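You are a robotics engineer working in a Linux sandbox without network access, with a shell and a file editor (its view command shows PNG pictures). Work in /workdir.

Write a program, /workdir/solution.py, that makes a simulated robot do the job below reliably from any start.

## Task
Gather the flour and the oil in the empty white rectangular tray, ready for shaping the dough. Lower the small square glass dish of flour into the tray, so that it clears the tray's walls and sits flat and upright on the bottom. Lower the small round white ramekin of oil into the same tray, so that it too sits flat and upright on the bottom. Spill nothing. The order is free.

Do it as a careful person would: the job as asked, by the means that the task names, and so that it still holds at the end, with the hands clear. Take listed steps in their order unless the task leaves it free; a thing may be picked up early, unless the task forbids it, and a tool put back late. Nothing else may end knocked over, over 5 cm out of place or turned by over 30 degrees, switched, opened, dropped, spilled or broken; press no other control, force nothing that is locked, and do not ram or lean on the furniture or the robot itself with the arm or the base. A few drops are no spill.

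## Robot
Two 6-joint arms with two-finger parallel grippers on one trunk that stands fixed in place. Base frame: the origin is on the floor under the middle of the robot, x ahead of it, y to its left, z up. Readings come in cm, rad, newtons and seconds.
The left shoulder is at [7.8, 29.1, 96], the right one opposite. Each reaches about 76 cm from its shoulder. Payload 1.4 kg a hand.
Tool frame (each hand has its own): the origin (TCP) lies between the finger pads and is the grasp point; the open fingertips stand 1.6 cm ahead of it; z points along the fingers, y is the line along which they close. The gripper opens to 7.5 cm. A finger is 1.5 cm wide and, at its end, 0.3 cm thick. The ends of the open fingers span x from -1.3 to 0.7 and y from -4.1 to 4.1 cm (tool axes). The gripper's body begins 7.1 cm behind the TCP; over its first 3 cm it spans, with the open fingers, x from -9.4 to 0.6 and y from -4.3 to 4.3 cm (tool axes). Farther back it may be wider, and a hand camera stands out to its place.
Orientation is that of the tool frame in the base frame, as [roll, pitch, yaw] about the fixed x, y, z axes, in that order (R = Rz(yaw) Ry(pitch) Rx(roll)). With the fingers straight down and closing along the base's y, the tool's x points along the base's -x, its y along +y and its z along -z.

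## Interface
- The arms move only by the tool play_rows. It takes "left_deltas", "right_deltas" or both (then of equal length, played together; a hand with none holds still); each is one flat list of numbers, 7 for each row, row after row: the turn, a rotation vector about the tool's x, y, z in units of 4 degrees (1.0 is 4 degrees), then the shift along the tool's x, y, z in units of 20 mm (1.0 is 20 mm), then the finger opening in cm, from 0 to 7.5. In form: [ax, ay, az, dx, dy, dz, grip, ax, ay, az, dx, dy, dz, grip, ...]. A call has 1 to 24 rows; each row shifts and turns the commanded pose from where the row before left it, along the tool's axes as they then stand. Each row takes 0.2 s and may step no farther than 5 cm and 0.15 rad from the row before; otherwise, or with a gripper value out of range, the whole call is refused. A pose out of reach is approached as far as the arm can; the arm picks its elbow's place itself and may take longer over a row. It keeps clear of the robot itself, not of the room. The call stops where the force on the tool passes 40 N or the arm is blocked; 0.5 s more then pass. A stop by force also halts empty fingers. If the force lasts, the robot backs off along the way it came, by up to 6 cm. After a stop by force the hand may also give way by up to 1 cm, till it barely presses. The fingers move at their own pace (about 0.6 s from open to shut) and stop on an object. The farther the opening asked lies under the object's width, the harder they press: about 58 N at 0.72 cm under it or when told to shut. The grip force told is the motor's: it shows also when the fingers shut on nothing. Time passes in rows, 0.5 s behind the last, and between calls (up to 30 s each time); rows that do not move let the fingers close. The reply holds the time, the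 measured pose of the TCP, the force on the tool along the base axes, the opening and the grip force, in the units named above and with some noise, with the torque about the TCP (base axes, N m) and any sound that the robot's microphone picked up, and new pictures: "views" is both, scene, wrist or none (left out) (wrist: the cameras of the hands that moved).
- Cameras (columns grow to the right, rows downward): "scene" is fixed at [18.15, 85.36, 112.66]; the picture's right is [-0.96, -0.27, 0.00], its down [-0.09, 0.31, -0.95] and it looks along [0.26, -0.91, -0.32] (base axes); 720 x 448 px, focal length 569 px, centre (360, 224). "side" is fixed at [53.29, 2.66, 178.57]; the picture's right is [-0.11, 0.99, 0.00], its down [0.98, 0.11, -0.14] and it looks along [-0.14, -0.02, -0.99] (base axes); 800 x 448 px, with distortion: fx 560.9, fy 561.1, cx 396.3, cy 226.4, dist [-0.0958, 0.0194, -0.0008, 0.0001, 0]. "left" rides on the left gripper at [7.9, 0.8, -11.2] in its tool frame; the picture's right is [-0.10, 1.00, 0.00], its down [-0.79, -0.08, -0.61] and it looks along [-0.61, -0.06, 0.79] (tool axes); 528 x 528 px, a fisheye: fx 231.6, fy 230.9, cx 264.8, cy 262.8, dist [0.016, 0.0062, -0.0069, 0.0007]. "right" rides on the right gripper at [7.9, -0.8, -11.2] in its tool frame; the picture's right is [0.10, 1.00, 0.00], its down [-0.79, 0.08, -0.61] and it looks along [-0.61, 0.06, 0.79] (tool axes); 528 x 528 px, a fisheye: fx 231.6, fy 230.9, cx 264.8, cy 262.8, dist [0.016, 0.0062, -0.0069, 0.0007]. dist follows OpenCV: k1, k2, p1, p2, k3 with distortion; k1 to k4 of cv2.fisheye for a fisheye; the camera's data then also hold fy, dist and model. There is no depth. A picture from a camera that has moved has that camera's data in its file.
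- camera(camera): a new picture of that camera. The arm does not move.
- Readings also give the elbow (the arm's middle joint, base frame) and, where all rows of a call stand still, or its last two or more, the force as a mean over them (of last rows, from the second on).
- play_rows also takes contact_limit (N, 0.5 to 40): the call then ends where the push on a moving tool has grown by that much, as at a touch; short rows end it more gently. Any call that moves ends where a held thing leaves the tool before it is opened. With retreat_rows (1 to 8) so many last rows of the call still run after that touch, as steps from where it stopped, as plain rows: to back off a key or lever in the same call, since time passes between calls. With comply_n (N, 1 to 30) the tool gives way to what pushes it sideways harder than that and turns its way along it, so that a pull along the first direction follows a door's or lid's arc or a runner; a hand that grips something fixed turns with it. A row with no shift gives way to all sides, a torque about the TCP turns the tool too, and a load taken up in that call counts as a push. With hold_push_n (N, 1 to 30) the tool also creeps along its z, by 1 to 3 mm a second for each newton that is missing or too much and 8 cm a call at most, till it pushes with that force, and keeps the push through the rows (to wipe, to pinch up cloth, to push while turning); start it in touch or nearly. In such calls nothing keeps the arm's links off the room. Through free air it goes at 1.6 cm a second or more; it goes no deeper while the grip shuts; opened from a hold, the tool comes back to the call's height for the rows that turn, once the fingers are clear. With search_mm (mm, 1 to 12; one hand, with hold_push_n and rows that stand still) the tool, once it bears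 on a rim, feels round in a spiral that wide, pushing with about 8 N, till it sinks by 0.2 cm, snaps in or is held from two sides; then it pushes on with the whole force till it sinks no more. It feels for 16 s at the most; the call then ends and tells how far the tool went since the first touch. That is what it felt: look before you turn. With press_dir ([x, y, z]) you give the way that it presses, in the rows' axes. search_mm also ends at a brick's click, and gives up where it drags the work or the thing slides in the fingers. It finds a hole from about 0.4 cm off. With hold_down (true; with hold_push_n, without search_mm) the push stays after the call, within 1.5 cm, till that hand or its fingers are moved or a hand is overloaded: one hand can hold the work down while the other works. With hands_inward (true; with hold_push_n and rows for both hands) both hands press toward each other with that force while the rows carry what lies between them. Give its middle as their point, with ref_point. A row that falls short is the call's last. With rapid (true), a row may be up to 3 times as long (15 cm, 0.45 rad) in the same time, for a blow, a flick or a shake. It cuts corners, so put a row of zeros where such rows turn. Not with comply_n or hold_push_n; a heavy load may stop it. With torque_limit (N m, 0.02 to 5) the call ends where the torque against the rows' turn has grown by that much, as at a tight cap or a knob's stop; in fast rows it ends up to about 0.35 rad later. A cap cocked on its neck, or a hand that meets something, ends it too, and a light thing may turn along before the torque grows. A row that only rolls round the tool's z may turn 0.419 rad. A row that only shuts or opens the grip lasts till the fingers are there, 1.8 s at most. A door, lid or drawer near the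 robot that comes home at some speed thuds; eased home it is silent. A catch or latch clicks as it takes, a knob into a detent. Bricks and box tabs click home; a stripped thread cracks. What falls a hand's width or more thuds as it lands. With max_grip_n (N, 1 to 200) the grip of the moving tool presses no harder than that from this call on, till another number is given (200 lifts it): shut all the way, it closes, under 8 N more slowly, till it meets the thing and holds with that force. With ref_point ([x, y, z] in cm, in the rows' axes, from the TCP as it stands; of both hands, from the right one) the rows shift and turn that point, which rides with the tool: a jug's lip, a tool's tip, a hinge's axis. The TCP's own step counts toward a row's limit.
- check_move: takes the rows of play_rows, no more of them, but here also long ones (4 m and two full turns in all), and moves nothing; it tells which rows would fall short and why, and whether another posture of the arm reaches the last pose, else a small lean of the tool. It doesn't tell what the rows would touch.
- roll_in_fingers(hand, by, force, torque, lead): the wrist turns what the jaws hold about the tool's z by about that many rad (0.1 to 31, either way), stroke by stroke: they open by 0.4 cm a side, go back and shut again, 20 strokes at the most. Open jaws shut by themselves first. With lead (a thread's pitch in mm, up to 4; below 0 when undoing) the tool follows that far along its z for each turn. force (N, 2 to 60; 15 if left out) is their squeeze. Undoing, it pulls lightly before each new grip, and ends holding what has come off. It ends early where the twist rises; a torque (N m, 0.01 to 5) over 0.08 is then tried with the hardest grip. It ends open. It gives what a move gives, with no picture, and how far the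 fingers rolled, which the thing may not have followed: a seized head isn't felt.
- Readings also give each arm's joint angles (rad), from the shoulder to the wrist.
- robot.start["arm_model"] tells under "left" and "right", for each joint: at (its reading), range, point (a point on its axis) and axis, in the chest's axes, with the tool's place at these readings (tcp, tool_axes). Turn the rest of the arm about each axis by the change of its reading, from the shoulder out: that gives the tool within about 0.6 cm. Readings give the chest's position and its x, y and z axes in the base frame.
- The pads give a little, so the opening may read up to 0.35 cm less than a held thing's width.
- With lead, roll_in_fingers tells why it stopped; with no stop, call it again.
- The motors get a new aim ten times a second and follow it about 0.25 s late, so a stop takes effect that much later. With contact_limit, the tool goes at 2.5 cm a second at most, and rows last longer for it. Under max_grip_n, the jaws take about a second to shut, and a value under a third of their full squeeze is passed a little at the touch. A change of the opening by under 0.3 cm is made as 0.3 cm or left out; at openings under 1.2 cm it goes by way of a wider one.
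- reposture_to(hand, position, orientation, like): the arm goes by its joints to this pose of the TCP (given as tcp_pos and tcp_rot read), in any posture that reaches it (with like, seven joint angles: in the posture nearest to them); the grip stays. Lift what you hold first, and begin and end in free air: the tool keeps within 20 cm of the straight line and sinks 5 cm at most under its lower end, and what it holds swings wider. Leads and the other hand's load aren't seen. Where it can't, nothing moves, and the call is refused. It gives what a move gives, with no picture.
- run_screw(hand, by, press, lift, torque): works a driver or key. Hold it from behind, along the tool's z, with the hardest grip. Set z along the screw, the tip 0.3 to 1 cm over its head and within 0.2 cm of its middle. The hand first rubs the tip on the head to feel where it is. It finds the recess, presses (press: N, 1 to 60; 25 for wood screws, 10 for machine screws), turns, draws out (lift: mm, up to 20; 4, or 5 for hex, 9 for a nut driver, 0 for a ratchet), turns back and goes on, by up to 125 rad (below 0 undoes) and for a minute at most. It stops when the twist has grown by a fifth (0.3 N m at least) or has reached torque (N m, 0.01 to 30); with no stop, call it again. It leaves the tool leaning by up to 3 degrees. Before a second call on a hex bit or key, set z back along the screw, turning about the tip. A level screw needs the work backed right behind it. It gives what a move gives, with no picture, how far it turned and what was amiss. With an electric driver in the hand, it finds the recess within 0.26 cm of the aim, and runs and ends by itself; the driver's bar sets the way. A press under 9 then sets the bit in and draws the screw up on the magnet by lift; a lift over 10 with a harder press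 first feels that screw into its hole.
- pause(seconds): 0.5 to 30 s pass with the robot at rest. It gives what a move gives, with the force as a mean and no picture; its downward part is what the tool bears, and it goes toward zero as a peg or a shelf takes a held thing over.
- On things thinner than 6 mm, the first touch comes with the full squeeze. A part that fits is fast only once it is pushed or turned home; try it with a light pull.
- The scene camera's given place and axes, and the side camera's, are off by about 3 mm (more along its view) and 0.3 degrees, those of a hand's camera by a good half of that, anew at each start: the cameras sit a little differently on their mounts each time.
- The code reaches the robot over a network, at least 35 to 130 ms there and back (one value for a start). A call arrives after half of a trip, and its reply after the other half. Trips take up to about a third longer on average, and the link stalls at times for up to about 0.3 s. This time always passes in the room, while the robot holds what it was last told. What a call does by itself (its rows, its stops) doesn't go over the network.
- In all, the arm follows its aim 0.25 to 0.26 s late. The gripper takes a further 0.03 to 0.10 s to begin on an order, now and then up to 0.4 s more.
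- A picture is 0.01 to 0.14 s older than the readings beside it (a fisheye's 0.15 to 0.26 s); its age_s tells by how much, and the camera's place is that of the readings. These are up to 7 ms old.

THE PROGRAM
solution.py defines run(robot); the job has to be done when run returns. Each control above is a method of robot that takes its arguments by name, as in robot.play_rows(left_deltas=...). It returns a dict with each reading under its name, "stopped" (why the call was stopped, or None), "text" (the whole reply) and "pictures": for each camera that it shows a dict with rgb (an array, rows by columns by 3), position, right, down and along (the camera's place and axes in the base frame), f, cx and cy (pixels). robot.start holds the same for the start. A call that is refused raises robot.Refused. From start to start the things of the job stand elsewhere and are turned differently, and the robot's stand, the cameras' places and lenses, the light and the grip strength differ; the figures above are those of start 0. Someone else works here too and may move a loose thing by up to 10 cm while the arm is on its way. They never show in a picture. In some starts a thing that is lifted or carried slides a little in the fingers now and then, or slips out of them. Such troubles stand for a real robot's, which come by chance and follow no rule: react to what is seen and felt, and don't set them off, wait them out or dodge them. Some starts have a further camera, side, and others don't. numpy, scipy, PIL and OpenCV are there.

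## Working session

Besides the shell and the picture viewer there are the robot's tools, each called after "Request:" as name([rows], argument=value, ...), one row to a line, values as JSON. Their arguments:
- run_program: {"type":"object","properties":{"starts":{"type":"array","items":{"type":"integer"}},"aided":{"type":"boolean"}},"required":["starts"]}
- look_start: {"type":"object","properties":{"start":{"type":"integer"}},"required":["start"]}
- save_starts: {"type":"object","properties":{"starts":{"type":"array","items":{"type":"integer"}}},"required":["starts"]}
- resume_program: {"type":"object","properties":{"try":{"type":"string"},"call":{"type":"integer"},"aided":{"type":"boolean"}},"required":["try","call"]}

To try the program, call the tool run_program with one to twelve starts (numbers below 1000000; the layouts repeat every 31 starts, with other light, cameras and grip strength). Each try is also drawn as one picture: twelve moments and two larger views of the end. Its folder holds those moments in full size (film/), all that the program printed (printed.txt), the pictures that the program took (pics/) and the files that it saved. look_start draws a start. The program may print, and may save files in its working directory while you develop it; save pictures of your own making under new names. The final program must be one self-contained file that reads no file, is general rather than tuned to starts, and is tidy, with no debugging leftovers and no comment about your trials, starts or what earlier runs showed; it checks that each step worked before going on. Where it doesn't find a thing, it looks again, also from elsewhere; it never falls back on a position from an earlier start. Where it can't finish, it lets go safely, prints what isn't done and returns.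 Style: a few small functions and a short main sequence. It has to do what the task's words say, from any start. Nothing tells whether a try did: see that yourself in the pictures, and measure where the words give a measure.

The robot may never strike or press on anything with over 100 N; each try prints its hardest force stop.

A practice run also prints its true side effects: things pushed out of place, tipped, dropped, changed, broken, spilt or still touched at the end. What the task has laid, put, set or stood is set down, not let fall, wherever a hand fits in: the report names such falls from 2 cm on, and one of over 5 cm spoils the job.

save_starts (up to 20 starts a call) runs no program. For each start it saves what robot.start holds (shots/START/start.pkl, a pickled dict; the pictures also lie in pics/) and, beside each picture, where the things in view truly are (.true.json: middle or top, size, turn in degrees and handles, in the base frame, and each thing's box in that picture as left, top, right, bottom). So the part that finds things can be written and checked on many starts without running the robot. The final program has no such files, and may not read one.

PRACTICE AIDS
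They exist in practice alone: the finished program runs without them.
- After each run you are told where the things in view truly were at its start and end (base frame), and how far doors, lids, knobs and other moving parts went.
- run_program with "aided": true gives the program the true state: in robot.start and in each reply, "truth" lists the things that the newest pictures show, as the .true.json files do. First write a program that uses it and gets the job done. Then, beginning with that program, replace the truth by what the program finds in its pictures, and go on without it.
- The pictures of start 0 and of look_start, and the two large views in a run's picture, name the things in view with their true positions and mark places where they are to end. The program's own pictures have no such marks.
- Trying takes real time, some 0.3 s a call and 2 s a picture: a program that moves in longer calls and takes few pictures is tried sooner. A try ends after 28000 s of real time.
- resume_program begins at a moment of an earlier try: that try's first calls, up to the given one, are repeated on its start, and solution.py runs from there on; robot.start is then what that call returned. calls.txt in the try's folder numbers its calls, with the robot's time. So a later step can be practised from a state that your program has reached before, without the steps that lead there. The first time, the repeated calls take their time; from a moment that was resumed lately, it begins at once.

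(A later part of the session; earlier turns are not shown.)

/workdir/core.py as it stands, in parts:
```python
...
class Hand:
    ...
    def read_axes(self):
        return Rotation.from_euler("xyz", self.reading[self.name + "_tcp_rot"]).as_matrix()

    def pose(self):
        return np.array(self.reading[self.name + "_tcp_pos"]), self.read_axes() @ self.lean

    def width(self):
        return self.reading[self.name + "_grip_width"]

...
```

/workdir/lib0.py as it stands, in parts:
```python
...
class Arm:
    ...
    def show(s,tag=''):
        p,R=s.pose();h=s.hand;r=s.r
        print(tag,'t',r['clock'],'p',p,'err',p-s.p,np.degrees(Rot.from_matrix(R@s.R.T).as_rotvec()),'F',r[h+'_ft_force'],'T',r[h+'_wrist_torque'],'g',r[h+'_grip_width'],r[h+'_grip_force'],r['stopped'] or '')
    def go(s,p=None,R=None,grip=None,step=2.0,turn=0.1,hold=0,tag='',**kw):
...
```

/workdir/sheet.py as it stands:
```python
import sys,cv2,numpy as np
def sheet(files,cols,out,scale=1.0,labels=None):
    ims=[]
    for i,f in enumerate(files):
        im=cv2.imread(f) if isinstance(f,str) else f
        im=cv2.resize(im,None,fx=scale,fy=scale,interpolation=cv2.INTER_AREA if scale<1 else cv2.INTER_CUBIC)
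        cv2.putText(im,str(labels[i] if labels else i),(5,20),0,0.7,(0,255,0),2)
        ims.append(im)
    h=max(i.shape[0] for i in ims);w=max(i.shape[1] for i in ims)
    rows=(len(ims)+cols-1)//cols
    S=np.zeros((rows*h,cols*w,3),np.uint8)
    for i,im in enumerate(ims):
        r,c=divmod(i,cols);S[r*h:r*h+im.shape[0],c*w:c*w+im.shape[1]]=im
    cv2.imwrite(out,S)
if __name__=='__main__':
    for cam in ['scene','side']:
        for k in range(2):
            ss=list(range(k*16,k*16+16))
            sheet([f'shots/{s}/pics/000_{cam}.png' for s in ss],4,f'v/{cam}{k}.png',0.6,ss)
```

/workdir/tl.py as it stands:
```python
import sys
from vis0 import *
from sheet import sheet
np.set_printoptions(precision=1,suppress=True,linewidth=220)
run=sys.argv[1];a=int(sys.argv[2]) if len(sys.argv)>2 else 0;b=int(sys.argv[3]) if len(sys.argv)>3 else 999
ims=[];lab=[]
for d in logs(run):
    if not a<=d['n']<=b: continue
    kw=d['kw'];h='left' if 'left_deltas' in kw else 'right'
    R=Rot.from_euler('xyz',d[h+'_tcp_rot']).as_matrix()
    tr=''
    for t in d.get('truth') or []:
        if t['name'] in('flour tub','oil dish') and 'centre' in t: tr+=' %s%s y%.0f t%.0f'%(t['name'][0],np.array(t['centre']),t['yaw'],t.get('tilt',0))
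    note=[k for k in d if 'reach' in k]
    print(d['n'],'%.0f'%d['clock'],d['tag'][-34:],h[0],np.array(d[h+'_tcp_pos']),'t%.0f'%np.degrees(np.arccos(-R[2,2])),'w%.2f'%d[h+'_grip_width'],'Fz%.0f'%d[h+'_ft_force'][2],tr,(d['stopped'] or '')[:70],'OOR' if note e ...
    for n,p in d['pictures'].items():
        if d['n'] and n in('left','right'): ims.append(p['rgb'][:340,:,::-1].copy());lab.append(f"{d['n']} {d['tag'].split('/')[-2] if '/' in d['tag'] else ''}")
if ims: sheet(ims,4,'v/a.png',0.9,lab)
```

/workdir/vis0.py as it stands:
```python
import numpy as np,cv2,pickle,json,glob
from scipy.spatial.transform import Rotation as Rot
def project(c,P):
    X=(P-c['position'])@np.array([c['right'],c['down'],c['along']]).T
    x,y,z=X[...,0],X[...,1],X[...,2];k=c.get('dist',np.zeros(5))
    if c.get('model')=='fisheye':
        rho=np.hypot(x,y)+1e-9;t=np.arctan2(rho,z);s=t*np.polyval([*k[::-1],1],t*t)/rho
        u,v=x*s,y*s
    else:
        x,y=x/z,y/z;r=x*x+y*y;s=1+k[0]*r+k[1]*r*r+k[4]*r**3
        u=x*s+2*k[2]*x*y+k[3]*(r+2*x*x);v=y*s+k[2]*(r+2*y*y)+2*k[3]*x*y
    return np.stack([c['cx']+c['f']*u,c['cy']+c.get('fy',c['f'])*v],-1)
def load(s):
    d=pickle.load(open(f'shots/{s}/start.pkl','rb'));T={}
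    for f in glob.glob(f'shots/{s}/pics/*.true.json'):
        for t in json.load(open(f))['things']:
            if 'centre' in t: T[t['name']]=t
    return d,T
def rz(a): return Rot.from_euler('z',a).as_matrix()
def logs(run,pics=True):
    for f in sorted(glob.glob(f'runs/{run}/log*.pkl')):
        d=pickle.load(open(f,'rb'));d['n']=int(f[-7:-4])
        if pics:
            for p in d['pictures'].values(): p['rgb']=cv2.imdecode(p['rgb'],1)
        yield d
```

Request:
run_program(starts=[0,2,3,4,6,7], aided=true)

```text
start 0: the program ran to its end; ended at 172 s after 100 calls; force stops 0; side effects: none; picture: runs/008_start0/film.png
truly, at the start (base frame, cm): flour tub middle [47.2, 6.8, 78.6], turned -31.0 degrees; dough tray top [49.1, 27.7, 76.4], turned 101.0 degrees; oil dish middle [58.7, -22.1, 78.3], turned 6.0 degrees; dough tray middle [49.1, 27.7, 78.5], turned 101.0 degrees
truly, at the end (base frame, cm): flour tub middle [55.5, 28.9, 79.0], turned 10.0 degrees; dough tray top [49.1, 27.7, 76.4], turned 101.0 degrees; oil dish middle [43.8, 26.5, 78.7], turned 54.0 degrees; dough tray middle [49.1, 27.7, 78.5], turned 101.0 degrees; pizza pan middle [54.0, -58.0, 76.9], turned -90.0 degrees
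truly, parts that move: oven power switch turns from 0 (shut) to 90 (open) degrees: 0 at the start, 0 to 0 on the way, 0 at the end; oven door turns from 0 (shut) to 88 (open) degrees: 0 at the start, 0 to 0 on the way, 0 at the end

start 2: the program ran to its end; ended at 191 s after 110 calls; force stops 0; side effects: oil dish tipped; picture: runs/008_start2/film.png
truly, at the start (base frame, cm): flour tub middle [49.3, -3.2, 78.6], turned 178.0 degrees; dough tray top [33.9, 13.0, 76.4], turned 129.0 degrees; oil dish middle [73.3, -6.0, 78.3], turned 35.0 degrees; dough tray middle [33.9, 13.0, 78.5], turned 129.0 degrees; mozzarella piece middle [62.0, 20.3, 79.4], turned -35.0 degrees; mozzarella piece middle [61.1, 23.7, 79.0], turned -55.0 degrees; flowered plate middle [50.8, 39.2, 76.9], turned -45.0 degrees; mozzarella piece middle [63.8, 18.8, 79.5], turned -42.0 degrees; mozzarella piece middle [63.3, 22.0, 79.1], turned -47.0 degrees; mozzarella piece middle [63.5, 23.2, 77.8], turned -59.0 degrees; mozzarella piece middle [66.0, 21.8, 80.1], turned -11.0 degrees; square bowl middle [65.0, 24.8, 80.4], turned -45.0 degrees; mozzarella piece middle [65.9, 18.6, 78.4], turned -53.0 degrees; mozzarella piece middle [67.5, 19.3, 80.5], turned -44.0 degrees; mozzarella piece middle [66.8, 24.5, 77.4], turned -45.0 degrees; basil sprig middle [60.5, 36.1, 78.6], turned -52.0 degrees
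truly, at the end (base frame, cm): flour tub middle [30.9, 10.8, 79.0], turned -141.0 degrees; dough tray top [35.6, 14.5, 76.4], turned 129.0 degrees; oil dish middle [45.0, 19.5, 80.9], turned 95.0 degrees; wooden spoon middle [24.7, 60.1, 76.8], turned -49.0 degrees; pastry brush middle [16.9, 56.6, 76.6], turned -40.0 degrees; pepper mill middle [41.0, 67.9, 85.0], turned -45.0 degrees; flour spoon middle [29.3, 66.1, 76.9], turned -42.0 degrees; flowered plate middle [50.8, 39.2, 76.9], turned -45.0 degrees; bottle cap middle [64.6, 53.3, 106.1], turned 59.0 degrees; olive oil bottle middle [64.6, 53.3, 91.3], turned 59.0 degrees; salt shaker middle [37.4, 74.3, 80.4], turned -45.0 degrees; dough tray middle [35.6, 14.5, 78.5], turned 129.0 degrees; basil sprig middle [60.5, 36.1, 78.6], turned -52.0 degrees

start 3: the program ran to its end; ended at 414 s after 239 calls; force stops 0; side effects: none; picture: runs/008_start3/film.png
truly, at the start (base frame, cm): flour tub middle [48.5, 3.3, 78.6], turned -28.0 degrees; dough tray top [33.4, 21.8, 76.4], turned 37.0 degrees; oil dish middle [63.8, -17.7, 78.3], turned 56.0 degrees; dough tray middle [33.4, 21.8, 78.5], turned 37.0 degrees; mozzarella piece middle [58.4, 23.9, 79.4], turned -35.0 degrees; mozzarella piece middle [60.3, 22.3, 79.5], turned -42.0 degrees; mozzarella piece middle [57.5, 27.2, 79.0], turned -55.0 degrees; mozzarella piece middle [59.8, 25.5, 79.1], turned -47.0 degrees; mozzarella piece middle [60.6, 23.8, 77.8], turned -43.0 degrees; mozzarella piece middle [62.4, 22.1, 78.4], turned -53.0 degrees; mozzarella piece middle [62.5, 25.3, 80.1], turned -11.0 degrees; mozzarella piece middle [59.9, 26.7, 77.8], turned -59.0 degrees
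truly, at the end (base frame, cm): flour tub middle [37.6, 17.5, 79.0], turned -53.0 degrees; dough tray top [33.5, 21.8, 76.4], turned 37.0 degrees; oil dish middle [30.3, 26.1, 78.7], turned 61.0 degrees; wooden spoon middle [21.2, 63.6, 76.8], turned -49.0 degrees; flowered plate middle [47.3, 42.7, 76.9], turned -45.0 degrees; bottle cap middle [61.0, 56.8, 106.1], turned 59.0 degrees; pastry brush middle [13.4, 60.1, 76.6], turned -40.0 degrees; pepper mill middle [37.5, 71.4, 85.0], turned -45.0 degrees; dough tray middle [33.5, 21.8, 78.5], turned 37.0 degrees; flour spoon middle [25.8, 69.6, 76.9], turned -42.0 degrees; olive oil bottle middle [61.0, 56.8, 91.3], turned 59.0 degrees; basil sprig middle [57.0, 39.6, 78.6], turned -52.0 degrees; cheese crumb middle [56.9, 52.8, 76.2], turned -45.0 degrees; mozzarella crumb middle [57.5, 32.9, 77.3], turned -30.0 degrees; mozzarella piece middle [57.5, 27.2, 79.0], turned -55.0 degrees
Starting over: the flour dish has left the fingers.
Starting over: the flour dish has left the fingers.
Starting over: the flour dish has left the fingers.
Starting over: the ramekin has left the fingers.
Starting over: the ramekin has left the fingers.
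Starting over: the right hand can't reach that far with its grip.
Starting over: the ramekin has left the fingers.

start 4: the program ran to its end; ended at 257 s after 146 calls; force stops 0; side effects: none; picture: runs/008_start4/film.png
truly, at the start (base frame, cm): flour tub middle [69.4, -7.3, 78.6], turned 18.0 degrees; dough tray top [40.1, 16.2, 76.4], turned -123.0 degrees; oil dish middle [64.6, -24.2, 78.3], turned 118.0 degrees; dough tray middle [40.1, 16.2, 78.5], turned -123.0 degrees; mozzarella piece middle [65.5, 16.8, 79.4], turned -35.0 degrees; mozzarella piece middle [64.6, 20.2, 79.0], turned -55.0 degrees
truly, at the end (base frame, cm): flour tub middle [44.2, 13.5, 79.0], turned -32.0 degrees; dough tray top [40.1, 16.2, 76.4], turned -123.0 degrees; oil dish middle [34.4, 21.2, 78.7], turned 157.0 degrees; wooden spoon middle [28.3, 56.6, 76.8], turned -49.0 degrees; pastry brush middle [20.5, 53.0, 76.6], turned -40.0 degrees; pepper mill middle [44.5, 64.4, 85.0], turned -45.0 degrees; flour spoon middle [32.9, 62.6, 76.9], turned -42.0 degrees; salt shaker middle [41.0, 70.7, 80.4], turned -45.0 degrees; bottle cap middle [68.1, 49.7, 106.1], turned 59.0 degrees; flowered plate middle [54.3, 35.6, 76.9], turned -45.0 degrees; dough tray middle [40.1, 16.2, 78.5], turned -123.0 degrees; olive oil bottle middle [68.1, 49.7, 91.3], turned 59.0 degrees
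Starting over: the right hand can't reach that far with its grip.

start 6: the program ran to its end; ended at 308 s after 193 calls; force stops 0; side effects: none; picture: runs/008_start6/film.png
truly, at the start (base frame, cm): flour tub middle [46.5, -43.8, 78.6], turned 12.0 degrees; dough tray top [42.1, -7.4, 76.4], turned 152.0 degrees; oil dish middle [47.7, -57.9, 78.3], turned -20.0 degrees; dough tray middle [42.1, -7.4, 78.5], turned 152.0 degrees; mozzarella piece middle [63.4, -31.9, 79.5], turned -87.0 degrees; mozzarella piece middle [63.2, -29.4, 79.4], turned -80.0 degrees; mozzarella piece middle [64.7, -33.5, 78.4], turned -98.0 degrees; mozzarella piece middle [66.4, -34.2, 80.5], turned -89.0 degrees; mozzarella piece middle [64.7, -31.1, 77.8], turned -88.0 degrees; mozzarella piece middle [65.3, -29.2, 79.1], turned -92.0 degrees; mozzarella piece middle [67.1, -31.3, 80.1], turned -56.0 degrees; mozzarella piece middle [64.9, -26.4, 79.0], turned -100.0 degrees; mozzarella piece middle [67.5, -33.9, 78.5], turned -95.0 degrees; mozzarella piece middle [68.8, -34.8, 79.8], turned -91.0 degrees; mozzarella piece middle [67.8, -31.3, 78.6], turned -84.0 degrees; mozzarella piece middle [66.3, -28.5, 77.8], turned -104.0 degrees
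truly, at the end (base frame, cm): flour tub middle [44.6, -30.4, 78.6], turned 17.0 degrees; dough tray top [42.1, -7.4, 76.4], turned 152.0 degrees; oil dish middle [47.7, -57.9, 78.3], turned -20.0 degrees; mozzarella piece middle [63.4, -31.9, 79.5], turned -87.0 degrees; pastry brush middle [57.0, 28.0, 76.6], turned -85.0 degrees
Starting over: the flour dish has left the fingers.
Starting over: no settled plan for the flour dish.
Starting over: no settled plan for the flour dish.
Starting over: no settled plan for the flour dish.
Starting over: no settled plan for the flour dish.
Starting over: no settled plan for the flour dish.
Starting over: no settled plan for the flour dish.
Starting over: no settled plan for the flour dish.
Starting over: no settled plan for the flour dish.
Starting over: no settled plan for the flour dish.
Not done: the flour dish is not in the tray.
Not done: the ramekin is not in the tray.

start 7: the program ran to its end; ended at 359 s after 196 calls; force stops 0; side effects: none; picture: runs/008_start7/film.png
truly, at the start (base frame, cm): flour tub middle [53.7, -9.5, 78.6], turned -169.0 degrees; dough tray top [36.7, 10.4, 76.4], turned -120.0 degrees; oil dish middle [74.5, -8.8, 78.3], turned 81.0 degrees; dough tray middle [36.7, 10.4, 78.5], turned -120.0 degrees; flowered plate middle [54.4, 35.6, 76.9], turned -45.0 degrees; mozzarella piece middle [65.5, 16.8, 79.4], turned -35.0 degrees; mozzarella piece middle [64.6, 20.1, 79.0], turned -55.0 degrees; mozzarella piece middle [67.4, 15.2, 79.5], turned -42.0 degrees; mozzarella piece middle [66.8, 18.5, 79.1], turned -47.0 degrees; mozzarella piece middle [67.0, 19.6, 77.8], turned -59.0 degrees; square bowl middle [68.5, 21.2, 80.4], turned -45.0 degrees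; mozzarella piece middle [69.6, 18.2, 80.1], turned -11.0 degrees; mozzarella piece middle [69.4, 15.0, 78.4], turned -53.0 degrees; mozzarella piece middle [71.1, 15.7, 80.5], turned -44.0 degrees; mozzarella piece middle [70.1, 18.8, 78.6], turned -39.0 degrees; mozzarella piece middle [70.3, 20.9, 77.4], turned -45.0 degrees
truly, at the end (base frame, cm): flour tub middle [31.6, 14.2, 79.0], turned -121.0 degrees; dough tray top [36.3, 10.8, 76.4], turned -120.0 degrees; oil dish middle [42.9, 9.0, 78.7], turned 98.0 degrees; pastry brush middle [20.5, 53.0, 76.6], turned -40.0 degrees; wooden spoon middle [28.3, 56.6, 76.8], turned -49.0 degrees; flour spoon middle [32.9, 62.6, 76.9], turned -42.0 degrees; pepper mill middle [44.5, 64.3, 85.0], turned -45.0 degrees; salt shaker middle [41.0, 70.7, 80.4], turned -45.0 degrees; flowered plate middle [54.4, 35.6, 76.9], turned -45.0 degrees; bottle cap middle [68.1, 49.7, 106.1], turned 59.0 degrees; olive oil bottle middle [68.1, 49.7, 91.3], turned 59.0 degrees; dough tray middle [36.3, 10.8, 78.5], turned -120.0 degrees
Starting over: the flour dish has left the fingers.
Starting over: the flour dish has left the fingers.
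Starting over: the flour dish has left the fingers.
Starting over: the flour dish has left the fingers.
```

```bash
cd /workdir && cat > grips.py <<'EOF'
import sys
from vis0 import *
np.set_printoptions(precision=1,suppress=True,linewidth=220)
for run in sorted(sum([glob.glob('runs/'+p) for p in sys.argv[1:]],[])):
    run=run[5:];T={};g=None;prev=None
    for d in logs(run,False):
        old=dict(T)
        for t in d.get('truth') or []:
            if 'centre' in t:T[t['name']]=t
        h='left' if 'left_deltas' in d['kw'] else 'right';tag=d['tag']
        p=np.array(d[h+'_tcp_pos']);R=Rot.from_euler('xyz',d[h+'_tcp_rot']).as_matrix()
        for n in('flour tub','oil dish','dough tray'):
            if n in old and (not g or g['n']!=n) and np.linalg.norm(np.subtract(old[n]['centre'],T[n]['centre']))>1.0 and not tag.endswith('take/grip'):
                print('   %s call %d %s: %s moved by %s'%(run,d['n'],tag[-26:],n,np.subtract(T[n]['centre'],old[n]['centre'])))
        if tag.endswith('take/grip'):
            n=min(('flour tub','oil dish'),key=lambda n:np.linalg.norm(np.array(T[n]['centre'])-p))
            g=dict(n=n,call=d['n'],t=d['clock'],w=d[h+'_grip_width'],F=d[h+'_grip_force'],z=p[2],tilt=np.degrees(np.arccos(-R[2,2])),push=np.linalg.norm(np.subtract(T[n]['centre'],old[n]['centre'])),rel=[],tl=[],H=[],W=[])
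        elif g:
            t=T[g['n']];w=d[h+'_grip_width']
            if w<0.2 or 'let_go' in tag:
                rel=np.array(g['rel']);jump=np.linalg.norm(np.diff(rel,axis=0),axis=1) if len(rel)>1 else np.zeros(1)
                print('%s %s%s c%d w%.2f>%.2f F%.0f z%.1f t%.0f push%.1f | %s c%d +%.0fs h%.1f>%.1f maxtilt%.0f jump%.1f end%s t%.0f'%(run[4:],g['n'][0],h[0],g['call'],g['w'],(g['W'] or [0])[-1],g['F'],g['z'],g['tilt'],g['push'],'SLIP' if w<.2 else 'down',d['n'],d['clock']-g['t'],(g['H'] or [0])[-1],p[2]-g['z'],max(g['tl'] or [0]),jump.max(),np.array(t['centre']),t.get('tilt',0)));g=None
            else:
                g['rel'].append(R.T@(np.array(t['centre'])-p));g['tl'].append(t.get('tilt',0));g['H'].append(t['centre'][2]-t['size'][2]/2-76);g['W'].append(w)
EOF
python grips.py '006*' '007*' '008*'
```

```text
start0 fl c16 w0.68>0.68 F58 z81.0 t23 push0.1 | down c30 +23s h0.4>0.6 maxtilt4 jump0.2 end[55.4 28.9 79. ] t0
start0 or c43 w0.50>0.50 F58 z80.7 t23 push0.1 | down c54 +20s h0.0>0.1 maxtilt4 jump0.2 end[50.2 -1.7 78.3] t0
start3 fl c16 w0.70>0.70 F50 z80.7 t23 push0.4 | SLIP c19 +5s h1.7>3.8 maxtilt4 jump0.0 end[47.4  2.3 78.6] t0
start6 fr c20 w0.68>0.68 F55 z81.0 t20 push0.2 | down c37 +26s h0.4>0.6 maxtilt5 jump0.4 end[45.7 -2.3 79. ] t0
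start0 fl c16 w0.68>0.68 F58 z81.2 t24 push0.3 | down c33 +26s h0.5>0.4 maxtilt4 jump0.3 end[55.7 28.6 79. ] t0
start0 or c49 w0.50>0.50 F58 z80.5 t22 push0.4 | down c62 +21s h0.1>0.2 maxtilt4 jump0.2 end[50.3 -1.7 78.3] t0
start10 fl c22 w0.68>0.65 F55 z81.2 t26 push0.1 | down c42 +28s h0.4>1.5 maxtilt15 jump2.6 end[39.8 12.8 79. ] t0
start10 or c72 w0.53>0.53 F55 z80.4 t63 push0.7 | SLIP c75 +5s h0.1>3.8 maxtilt1 jump0.3 end[73.3 -5.1 78.3] t0
start10 or c109 w0.61>0.57 F55 z80.4 t60 push0.9 | down c123 +21s h0.2>0.0 maxtilt6 jump0.2 end[55.3  4.4 78.3] t0
start10 ol c137 w0.49>0.46 F54 z81.1 t30 push0.1 | down c156 +28s h0.4>0.2 maxtilt4 jump0.4 end[31.6 21.8 78.7] t0
start2 fr c22 w0.70>0.70 F55 z81.3 t20 push0.1 | down c38 +24s h0.4>0.8 maxtilt4 jump0.3 end[28.9  9.2 79. ] t0
start2 or c56 w0.73>0.68 F55 z81.2 t61 push0.6 | down c69 +20s h0.2>0.4 maxtilt4 jump0.2 end[57.4 -3.3 78.3] t0
start3 fl c15 w0.70>0.66 F50 z80.7 t22 push0.1 | down c30 +23s h0.4>0.3 maxtilt3 jump0.3 end[38.4 16.6 79. ] t0
start6 fr c16 w0.68>0.66 F54 z81.1 t22 push0.2 | down c36 +30s h0.4>1.7 maxtilt14 jump2.3 end[45.5 -2.3 79. ] t0
start6 or c51 w0.58>0.49 F54 z80.6 t24 push0.3 | SLIP c57 +9s h3.8>4.5 maxtilt4 jump0.2 end[ 45.  -46.9  78.3] t0
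start0 fl c16 w0.62>0.62 F58 z80.9 t24 push0.4 | down c33 +26s h0.7>1.0 maxtilt7 jump0.3 end[55.5 28.9 79. ] t0
start0 or c49 w0.50>0.47 F58 z80.6 t22 push0.4 | down c62 +21s h0.0>0.1 maxtilt4 jump0.2 end[50.4 -1.5 78.3] t0
start0 ol c76 w0.57>0.57 F58 z81.1 t27 push0.1 | down c94 +27s h0.5>0.1 maxtilt4 jump0.2 end[43.8 26.5 78.7] t0
start2 fr c16 w0.65>0.65 F55 z80.9 t20 push0.1 | down c33 +25s h0.5>0.8 maxtilt4 jump0.3 end[29.3  9.4 79. ] t0
start2 or c55 w0.73>0.70 F55 z81.3 t61 push0.7 | down c69 +21s h0.4>0.0 maxtilt6 jump0.2 end[56.2 -1.8 78.3] t0
   008_start2 call 101 shift/set_down/bring/move: flour tub moved by [1.2 1.1 0. ]
   008_start2 call 101 shift/set_down/bring/move: dough tray moved by [1.3 1.2 0. ]
start2 or c86 w0.62>0.59 F55 z80.8 t39 push0.4 | down c103 +28s h5.1>3.2 maxtilt10 jump0.3 end[45.5 23.7 83.4] t17
   008_start2 call 104 shift/let_go/move: oil dish moved by [-1.4 -2.6 -1.3]
   008_start2 call 105 shift/let_go/move: oil dish moved by [ 0.7 -1.5 -1.1]
start3 fl c15 w0.70>0.70 F50 z80.6 t23 push0.1 | SLIP c19 +7s h2.1>9.1 maxtilt4 jump0.1 end[47.1  0.3 78.6] t0
start3 fl c37 w0.66>0.66 F50 z80.8 t24 push0.4 | SLIP c42 +7s h3.0>8.7 maxtilt3 jump0.1 end[47.5  2.1 78.6] t0
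start3 fl c60 w0.70>0.70 F50 z80.7 t23 push0.0 | SLIP c64 +7s h0.7>8.7 maxtilt10 jump1.4 end[46.4 -1.8 78.6] t0
start3 fl c82 w0.66>0.70 F50 z80.9 t24 push0.0 | down c99 +25s h0.5>0.5 maxtilt8 jump0.5 end[37.6 17.5 79. ] t0
start3 or c115 w0.59>0.59 F50 z80.5 t43 push0.3 | SLIP c120 +8s h2.3>5.1 maxtilt2 jump0.1 end[ 62.3 -14.8  78.3] t0
start3 or c138 w0.59>0.59 F50 z80.5 t43 push0.3 | SLIP c143 +8s h2.7>5.6 maxtilt3 jump0.2 end[59.5 -9.1 78.3] t0
start3 or c159 w0.66>0.45 F50 z80.5 t38 push0.2 | down c182 +37s h0.0>0.2 maxtilt7 jump0.6 end[50.2  3.5 78.3] t0
start3 ol c196 w0.63>0.59 F50 z80.2 t17 push0.4 | SLIP c200 +6s h2.5>8.2 maxtilt5 jump0.1 end[51.9  7.4 78.3] t0
start3 ol c215 w0.66>0.66 F50 z80.3 t17 push0.2 | down c233 +26s h0.5>-0.8 maxtilt6 jump0.3 end[30.3 26.1 78.7] t0
start4 fr c16 w0.68>0.68 F54 z81.5 t52 push0.1 | down c29 +20s h0.1>1.0 maxtilt5 jump0.3 end[60.3 -6.6 78.6] t0
start4 fr c47 w0.68>0.68 F54 z81.5 t38 push0.2 | down c63 +26s h0.1>0.6 maxtilt4 jump0.9 end[59.4  1.8 78.6] t0
start4 fl c81 w0.68>0.68 F54 z80.9 t29 push0.1 | down c99 +28s h0.4>0.4 maxtilt4 jump0.2 end[44.2 13.5 79. ] t0
start4 or c115 w0.50>0.50 F54 z81.2 t35 push0.2 | down c139 +38s h0.6>0.7 maxtilt4 jump0.3 end[34.4 21.2 78.7] t0
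start6 fr c16 w0.66>0.66 F54 z80.9 t22 push0.2 | SLIP c22 +10s h3.4>7.5 maxtilt4 jump0.3 end[ 44.6 -30.4  78.6] t0
start7 fr c14 w0.65>0.65 F54 z80.8 t27 push0.1 | SLIP c20 +11s h7.2>8.9 maxtilt7 jump0.4 end[50.8 -7.3 78.6] t0
start7 fr c39 w0.62>0.65 F53 z80.8 t27 push0.2 | SLIP c43 +6s h0.6>8.7 maxtilt7 jump2.1 end[ 51.  -10.4  78.6] t0
start7 fr c62 w0.60>0.60 F54 z80.6 t27 push0.2 | SLIP c66 +7s h2.2>9.4 maxtilt4 jump0.3 end[ 53.1 -13.5  78.6] t0
start7 fr c84 w0.68>0.68 F54 z81.2 t24 push0.1 | SLIP c88 +7s h2.4>8.4 maxtilt3 jump0.1 end[52.3 -9.  78.6] t0
start7 fr c107 w0.62>0.60 F54 z80.7 t27 push0.4 | down c126 +30s h0.4>0.8 maxtilt6 jump0.4 end[31.6 14.2 79. ] t0
start7 or c143 w0.65>0.60 F54 z81.4 t60 push0.3 | down c157 +22s h0.4>0.5 maxtilt6 jump0.3 end[55.9 -8.6 78.3] t0
start7 or c172 w0.52>0.44 F54 z80.7 t28 push0.1 | down c189 +26s h0.5>-0.7 maxtilt4 jump0.2 end[42.9  9.  78.7] t0
```

```bash
cd /workdir && python tl.py 008_start2 86 110 | cut -c1-150; python replay.py 008_start2 86 110 | grep -v genexpr | cut -c1-130
```

```text
86 146 shift/take/grip r [58.1 -5.2 80.8] t39 w0.62 Fz3  f[29.3  9.4 79. ] y-141 t0 o[56.4 -2.2 78.3] y25 t0   
87 148 shift/carry/bring/move r [57.5 -5.3 81.3] t37 w0.59 Fz-3  f[29.3  9.4 79. ] y-141 t0 o[55.7 -2.5 78.5] y26 t3   
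88 150 shift/carry/bring/move r [57.1 -5.5 82.6] t36 w0.59 Fz-4  f[29.3  9.4 79. ] y-141 t0 o[55.2 -2.8 79.6] y27 t5   
89 151 shift/carry/bring/move r [57.9 -5.  83.8] t39 w0.59 Fz-3  f[29.3  9.4 79. ] y-141 t0 o[56.2 -2.2 80.8] y26 t4   
90 152 shift/carry/check_load/look r [57.9 -5.  83.8] t39 w0.59 Fz-4  f[29.3  9.4 79. ] y-141 t0 o[56.2 -2.2 80.8] y26 t5   
91 154 shift/carry/bring/move r [53.1  2.6 84. ] t38 w0.59 Fz-4  f[29.3  9.4 79. ] y-141 t0 o[51.1  5.2 81. ] y30 t4   
92 155 shift/carry/check_load/look r [53.   2.7 84.1] t38 w0.59 Fz-4  f[29.3  9.4 79. ] y-141 t0 o[51.1  5.2 81. ] y30 t4   
93 157 shift/carry/bring/move r [53.2  2.8 88.2] t38 w0.59 Fz-5  f[29.3  9.4 79. ] y-141 t0 o[51.2  5.4 85.1] y30 t4   
94 159 shift/carry/bring/move r [49.6 11.  90.6] t41 w0.59 Fz-4  f[29.3  9.4 79. ] y-141 t0 o[47.7 13.5 87.5] y33 t5   
95 160 shift/carry/check_load/look r [49.6 11.  90.6] t41 w0.59 Fz-2  f[29.3  9.4 79. ] y-141 t0 o[47.7 13.5 87.5] y33 t5   
96 162 shift/carry/bring/move r [45.7 19.  88.7] t42 w0.59 Fz-4  f[29.3  9.4 79. ] y-141 t0 o[43.9 21.3 85.3] y36 t6   
97 163 shift/carry/check_load/look r [45.7 19.  88.7] t42 w0.59 Fz-2  f[29.3  9.4 79. ] y-141 t0 o[43.9 21.3 85.3] y36 t6   
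98 165 shift/set_down/bring/move r [46.  19.3 87.7] t39 w0.59 Fz-2  f[29.3  9.4 79. ] y-141 t0 o[43.8 21.7 84.5] y37 t3   
99 166 shift/set_down/bring/move r [46.6 20.1 86.3] t42 w0.59 Fz3  f[29.3  9.4 79. ] y-141 t0 o[44.3 22.6 83.3] y37 t4   
100 168 shift/set_down/bring/move r [46.6 20.  86.1] t43 w0.59 Fz8  f[29.3  9.5 79. ] y-141 t0 o[44.3 22.6 83.3] y37 t5   
101 171 shift/set_down/bring/move r [47.5 21.1 85.9] t46 w0.59 Fz14  f[30.5 10.6 79. ] y-141 t0 o[45.5 23.7 83.4] y37 t9   
102 172 shift/set_down r [47.8 21.3 85.9] t48 w0.59 Fz15  f[30.8 10.8 79. ] y-141 t0 o[45.8 24.  83.4] y37 t10   
103 174 shift/let_go/grip r [47.6 20.9 84. ] t45 w2.40 Fz10  f[30.9 10.8 79. ] y-141 t0 o[45.5 23.7 83.4] y38 t17   
104 176 shift/let_go/move r [46.3 19.2 83. ] t38 w2.40 Fz3  f[30.9 10.8 79. ] y-141 t0 o[44.1 21.1 82.1] y53 t28   
105 178 shift/let_go/move r [46.1 18.7 86.9] t37 w2.40 Fz-1  f[30.9 10.8 79. ] y-141 t0 o[44.8 19.6 81. ] y93 t44  OOR 
106 180 shift/let_go/move r [ 41.8  13.6 103.3] t49 w2.40 Fz3  f[30.9 10.8 79. ] y-141 t0 o[45.  19.5 80.9] y95 t47   
107 185 survey/call_up/park/hover/move r [ 28.6 -44.6 103. ] t18 w2.40 Fz-3  f[30.9 10.8 79. ] y-141 t0 o[45.  19.5 80.9] y95 t47   
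108 187 survey/hover/move l [ 31.6  21.4 108.5] t17 w7.51 Fz-3  f[30.9 10.8 79. ] y-141 t0 o[45.  19.5 80.9] y95 t47   
109 188 survey/look l [ 31.6  21.4 108.5] t17 w7.51 Fz-4  f[30.9 10.8 79. ] y-141 t0 o[45.  19.5 80.9] y95 t47   
110 191 park/hover/move l [ 28.8  43.8 106.2] t17 w7.51 Fz-2  f[30.9 10.8 79. ] y-141 t0 o[45.  19.5 80.9] y95 t47   
90 shift/carry/check_load r m0.92 s0.74 err [0.  0.6 0.5] tilt [-0.9  0.5] yaw0
90 carry/relocate/sight t m0.81 s0.34 err [1.8 4.4 0. ] tilt [0.5 0.6] yaw-5
92 shift/carry/check_load r m0.81 s0.74 err [0.  0.7 0.7] tilt [0.2 0.2] yaw0
92 carry/relocate/sight t m0.66 s0.33 err [4.3 5.8 0.2] tilt [-0.9 -0.7] yaw-6
95 shift/carry/check_load r m0.76 s0.74 err [-0.1  0.7  0.7] tilt [0.9 1.1] yaw0
95 carry/relocate/sight t m0.80 s0.28 err [5.2 5.8 0.2] tilt [ 0.4 -0.9] yaw-6
97 shift/carry/check_load r m0.59 s0.74 err [-0.5  0.6  1. ] tilt [-1.8 -1.1] yaw0
97 carry/relocate/sight t m0.72 s0.35 err [4.8 5.4 0.6] tilt [ 1.5 -0.7] yaw-5
```

View /workdir/v/a.png

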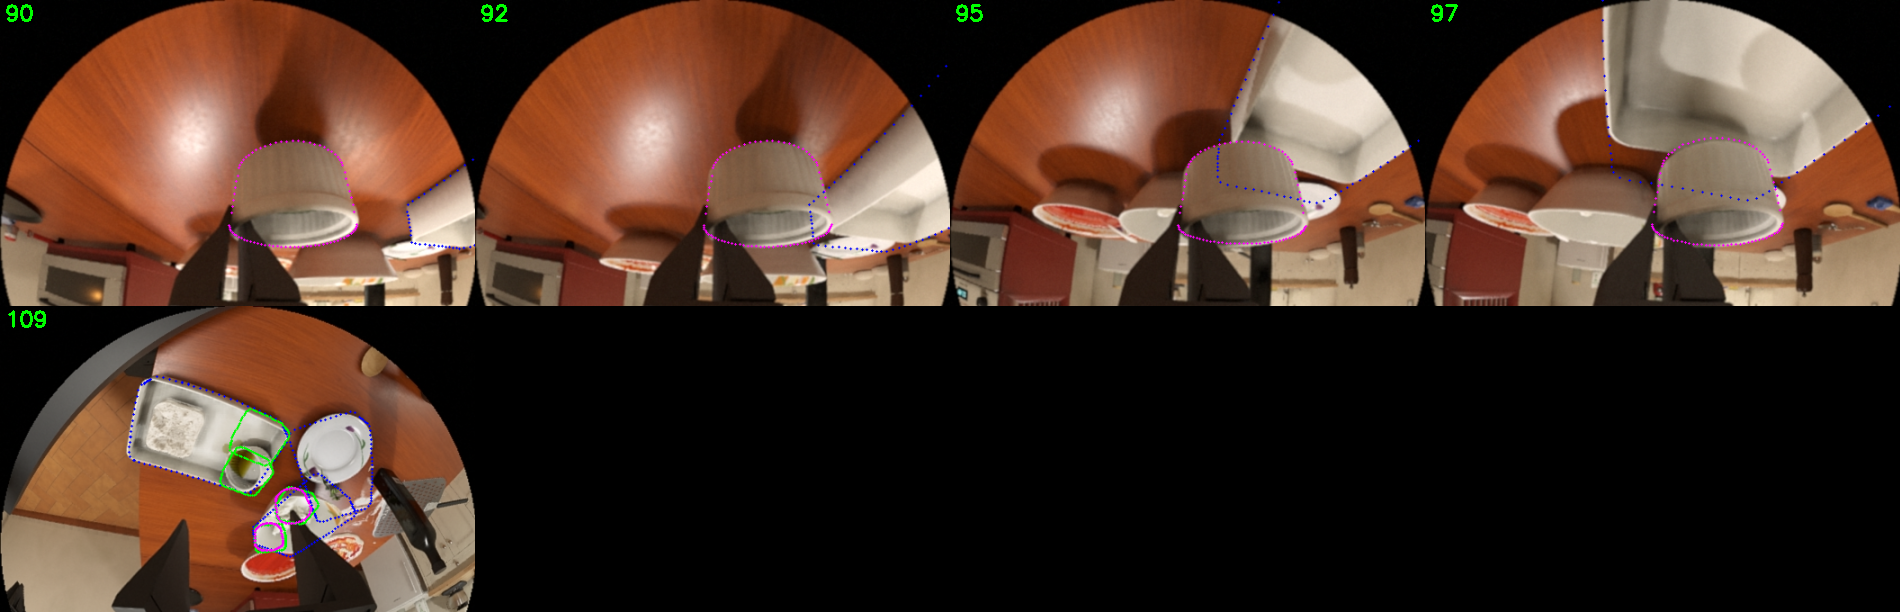

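```bash
cd /workdir && cat > rel.py <<'EOF'
import sys
from vis0 import *
from sheet import sheet
np.set_printoptions(precision=1,suppress=True,linewidth=220)
ims=[];lab=[]
for spec in sys.argv[1:]:
    run,a,b,n=spec.split(',');n={'f':'flour tub','o':'oil dish'}[n];T={};last=None
    for d in logs(run):
        for t in d.get('truth') or []:
            if 'centre' in t:T[t['name']]=t
        if not int(a)<=d['n']<=int(b):continue
        h='left' if 'left_deltas' in d['kw'] else 'right';p=np.array(d[h+'_tcp_pos']);R=Rot.from_euler('xyz',d[h+'_tcp_rot']).as_matrix();t=T[n]
        rel=R.T@(t['centre']-p)
        if last is None or np.linalg.norm(rel-last)>.3 or d['pictures']: print(run,d['n'],d['tag'][-22:],'w%.2f'%d[h+'_grip_width'],'rel',rel,'z%.1f tilt%.0f'%(t['centre'][2],t.get('tilt',0)))
        last=rel
        if d['pictures']: ims.append(d['pictures'][h]['rgb'][:340,:,::-1].copy());lab.append(d['n'])
print(t)
sheet(ims,5,'v/a.png',0.72,lab)
EOF
python rel.py 007_start10,21,42,f 007_start6,15,36,f
```

```text
007_start10 21 shift/take/look w3.19 rel [ 1.4 -3.7  2.9] z78.6 tilt0
007_start10 25 shift/carry/bring/move w0.68 rel [ 2.5 -2.8  5.3] z79.8 tilt14
007_start10 27 /carry/check_load/look w0.68 rel [ 2.5 -2.8  5.3] z79.6 tilt14
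007_start10 30 shift/carry/bring/move w0.68 rel [ 2.7 -3.1  5.2] z83.7 tilt13
007_start10 31 /carry/check_load/look w0.68 rel [ 2.7 -3.2  5.2] z83.7 tilt13
007_start10 32 shift/carry/bring/move w0.68 rel [ 2.7 -3.4  5. ] z84.5 tilt12
007_start10 33 /carry/check_load/look w0.68 rel [ 2.7 -3.4  5. ] z84.5 tilt12
007_start10 35 /carry/check_load/look w0.68 rel [ 2.5 -3.5  4.9] z84.5 tilt12
007_start10 39 ft/set_down/bring/move w0.65 rel [ 2.2 -4.2  4. ] z79.1 tilt1
007_start10 40 ft/set_down/bring/move w0.65 rel [ 2.1 -4.1  3.7] z79.0 tilt0
007_start6 15 shift/take/look w3.24 rel [ 1.3 -4.   3.1] z78.6 tilt0
007_start6 16 shift/take/grip w0.68 rel [ 1.4 -4.4  3. ] z78.6 tilt0
007_start6 18 shift/carry/bring/move w1.09 rel [ 2.1 -3.3  5. ] z79.6 tilt13
007_start6 19 /carry/check_load/look w0.68 rel [ 2.1 -3.4  5. ] z79.6 tilt13
007_start6 20 shift/carry/bring/move w0.68 rel [ 2.2 -3.8  5. ] z79.6 tilt13
007_start6 21 /carry/check_load/look w0.68 rel [ 2.2 -3.8  5. ] z79.6 tilt13
007_start6 24 /carry/check_load/look w0.68 rel [ 2.3 -3.8  5.1] z84.3 tilt13
007_start6 26 /carry/check_load/look w0.68 rel [ 2.3 -4.   5. ] z84.8 tilt13
007_start6 28 /carry/check_load/look w0.68 rel [ 2.5 -4.2  5. ] z84.6 tilt13
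007_start6 30 /carry/check_load/look w0.68 rel [ 2.6 -4.2  5.1] z84.0 tilt14
007_start6 33 ft/set_down/bring/move w0.68 rel [ 2.7 -4.5  4.7] z79.5 tilt7
007_start6 34 ft/set_down/bring/move w0.66 rel [ 2.4 -5.   4.1] z79.0 tilt0
{'name': 'pastry brush', 'centre': [57.0, 28.0, 76.6], 'size': [20.6, 3.6, 1.1], 'yaw': -85.0, 'tilt': 0, 'foot_top_z': [76.0, 77.1], 'handles': [[56.7, 31.8, 76.5]]}
```

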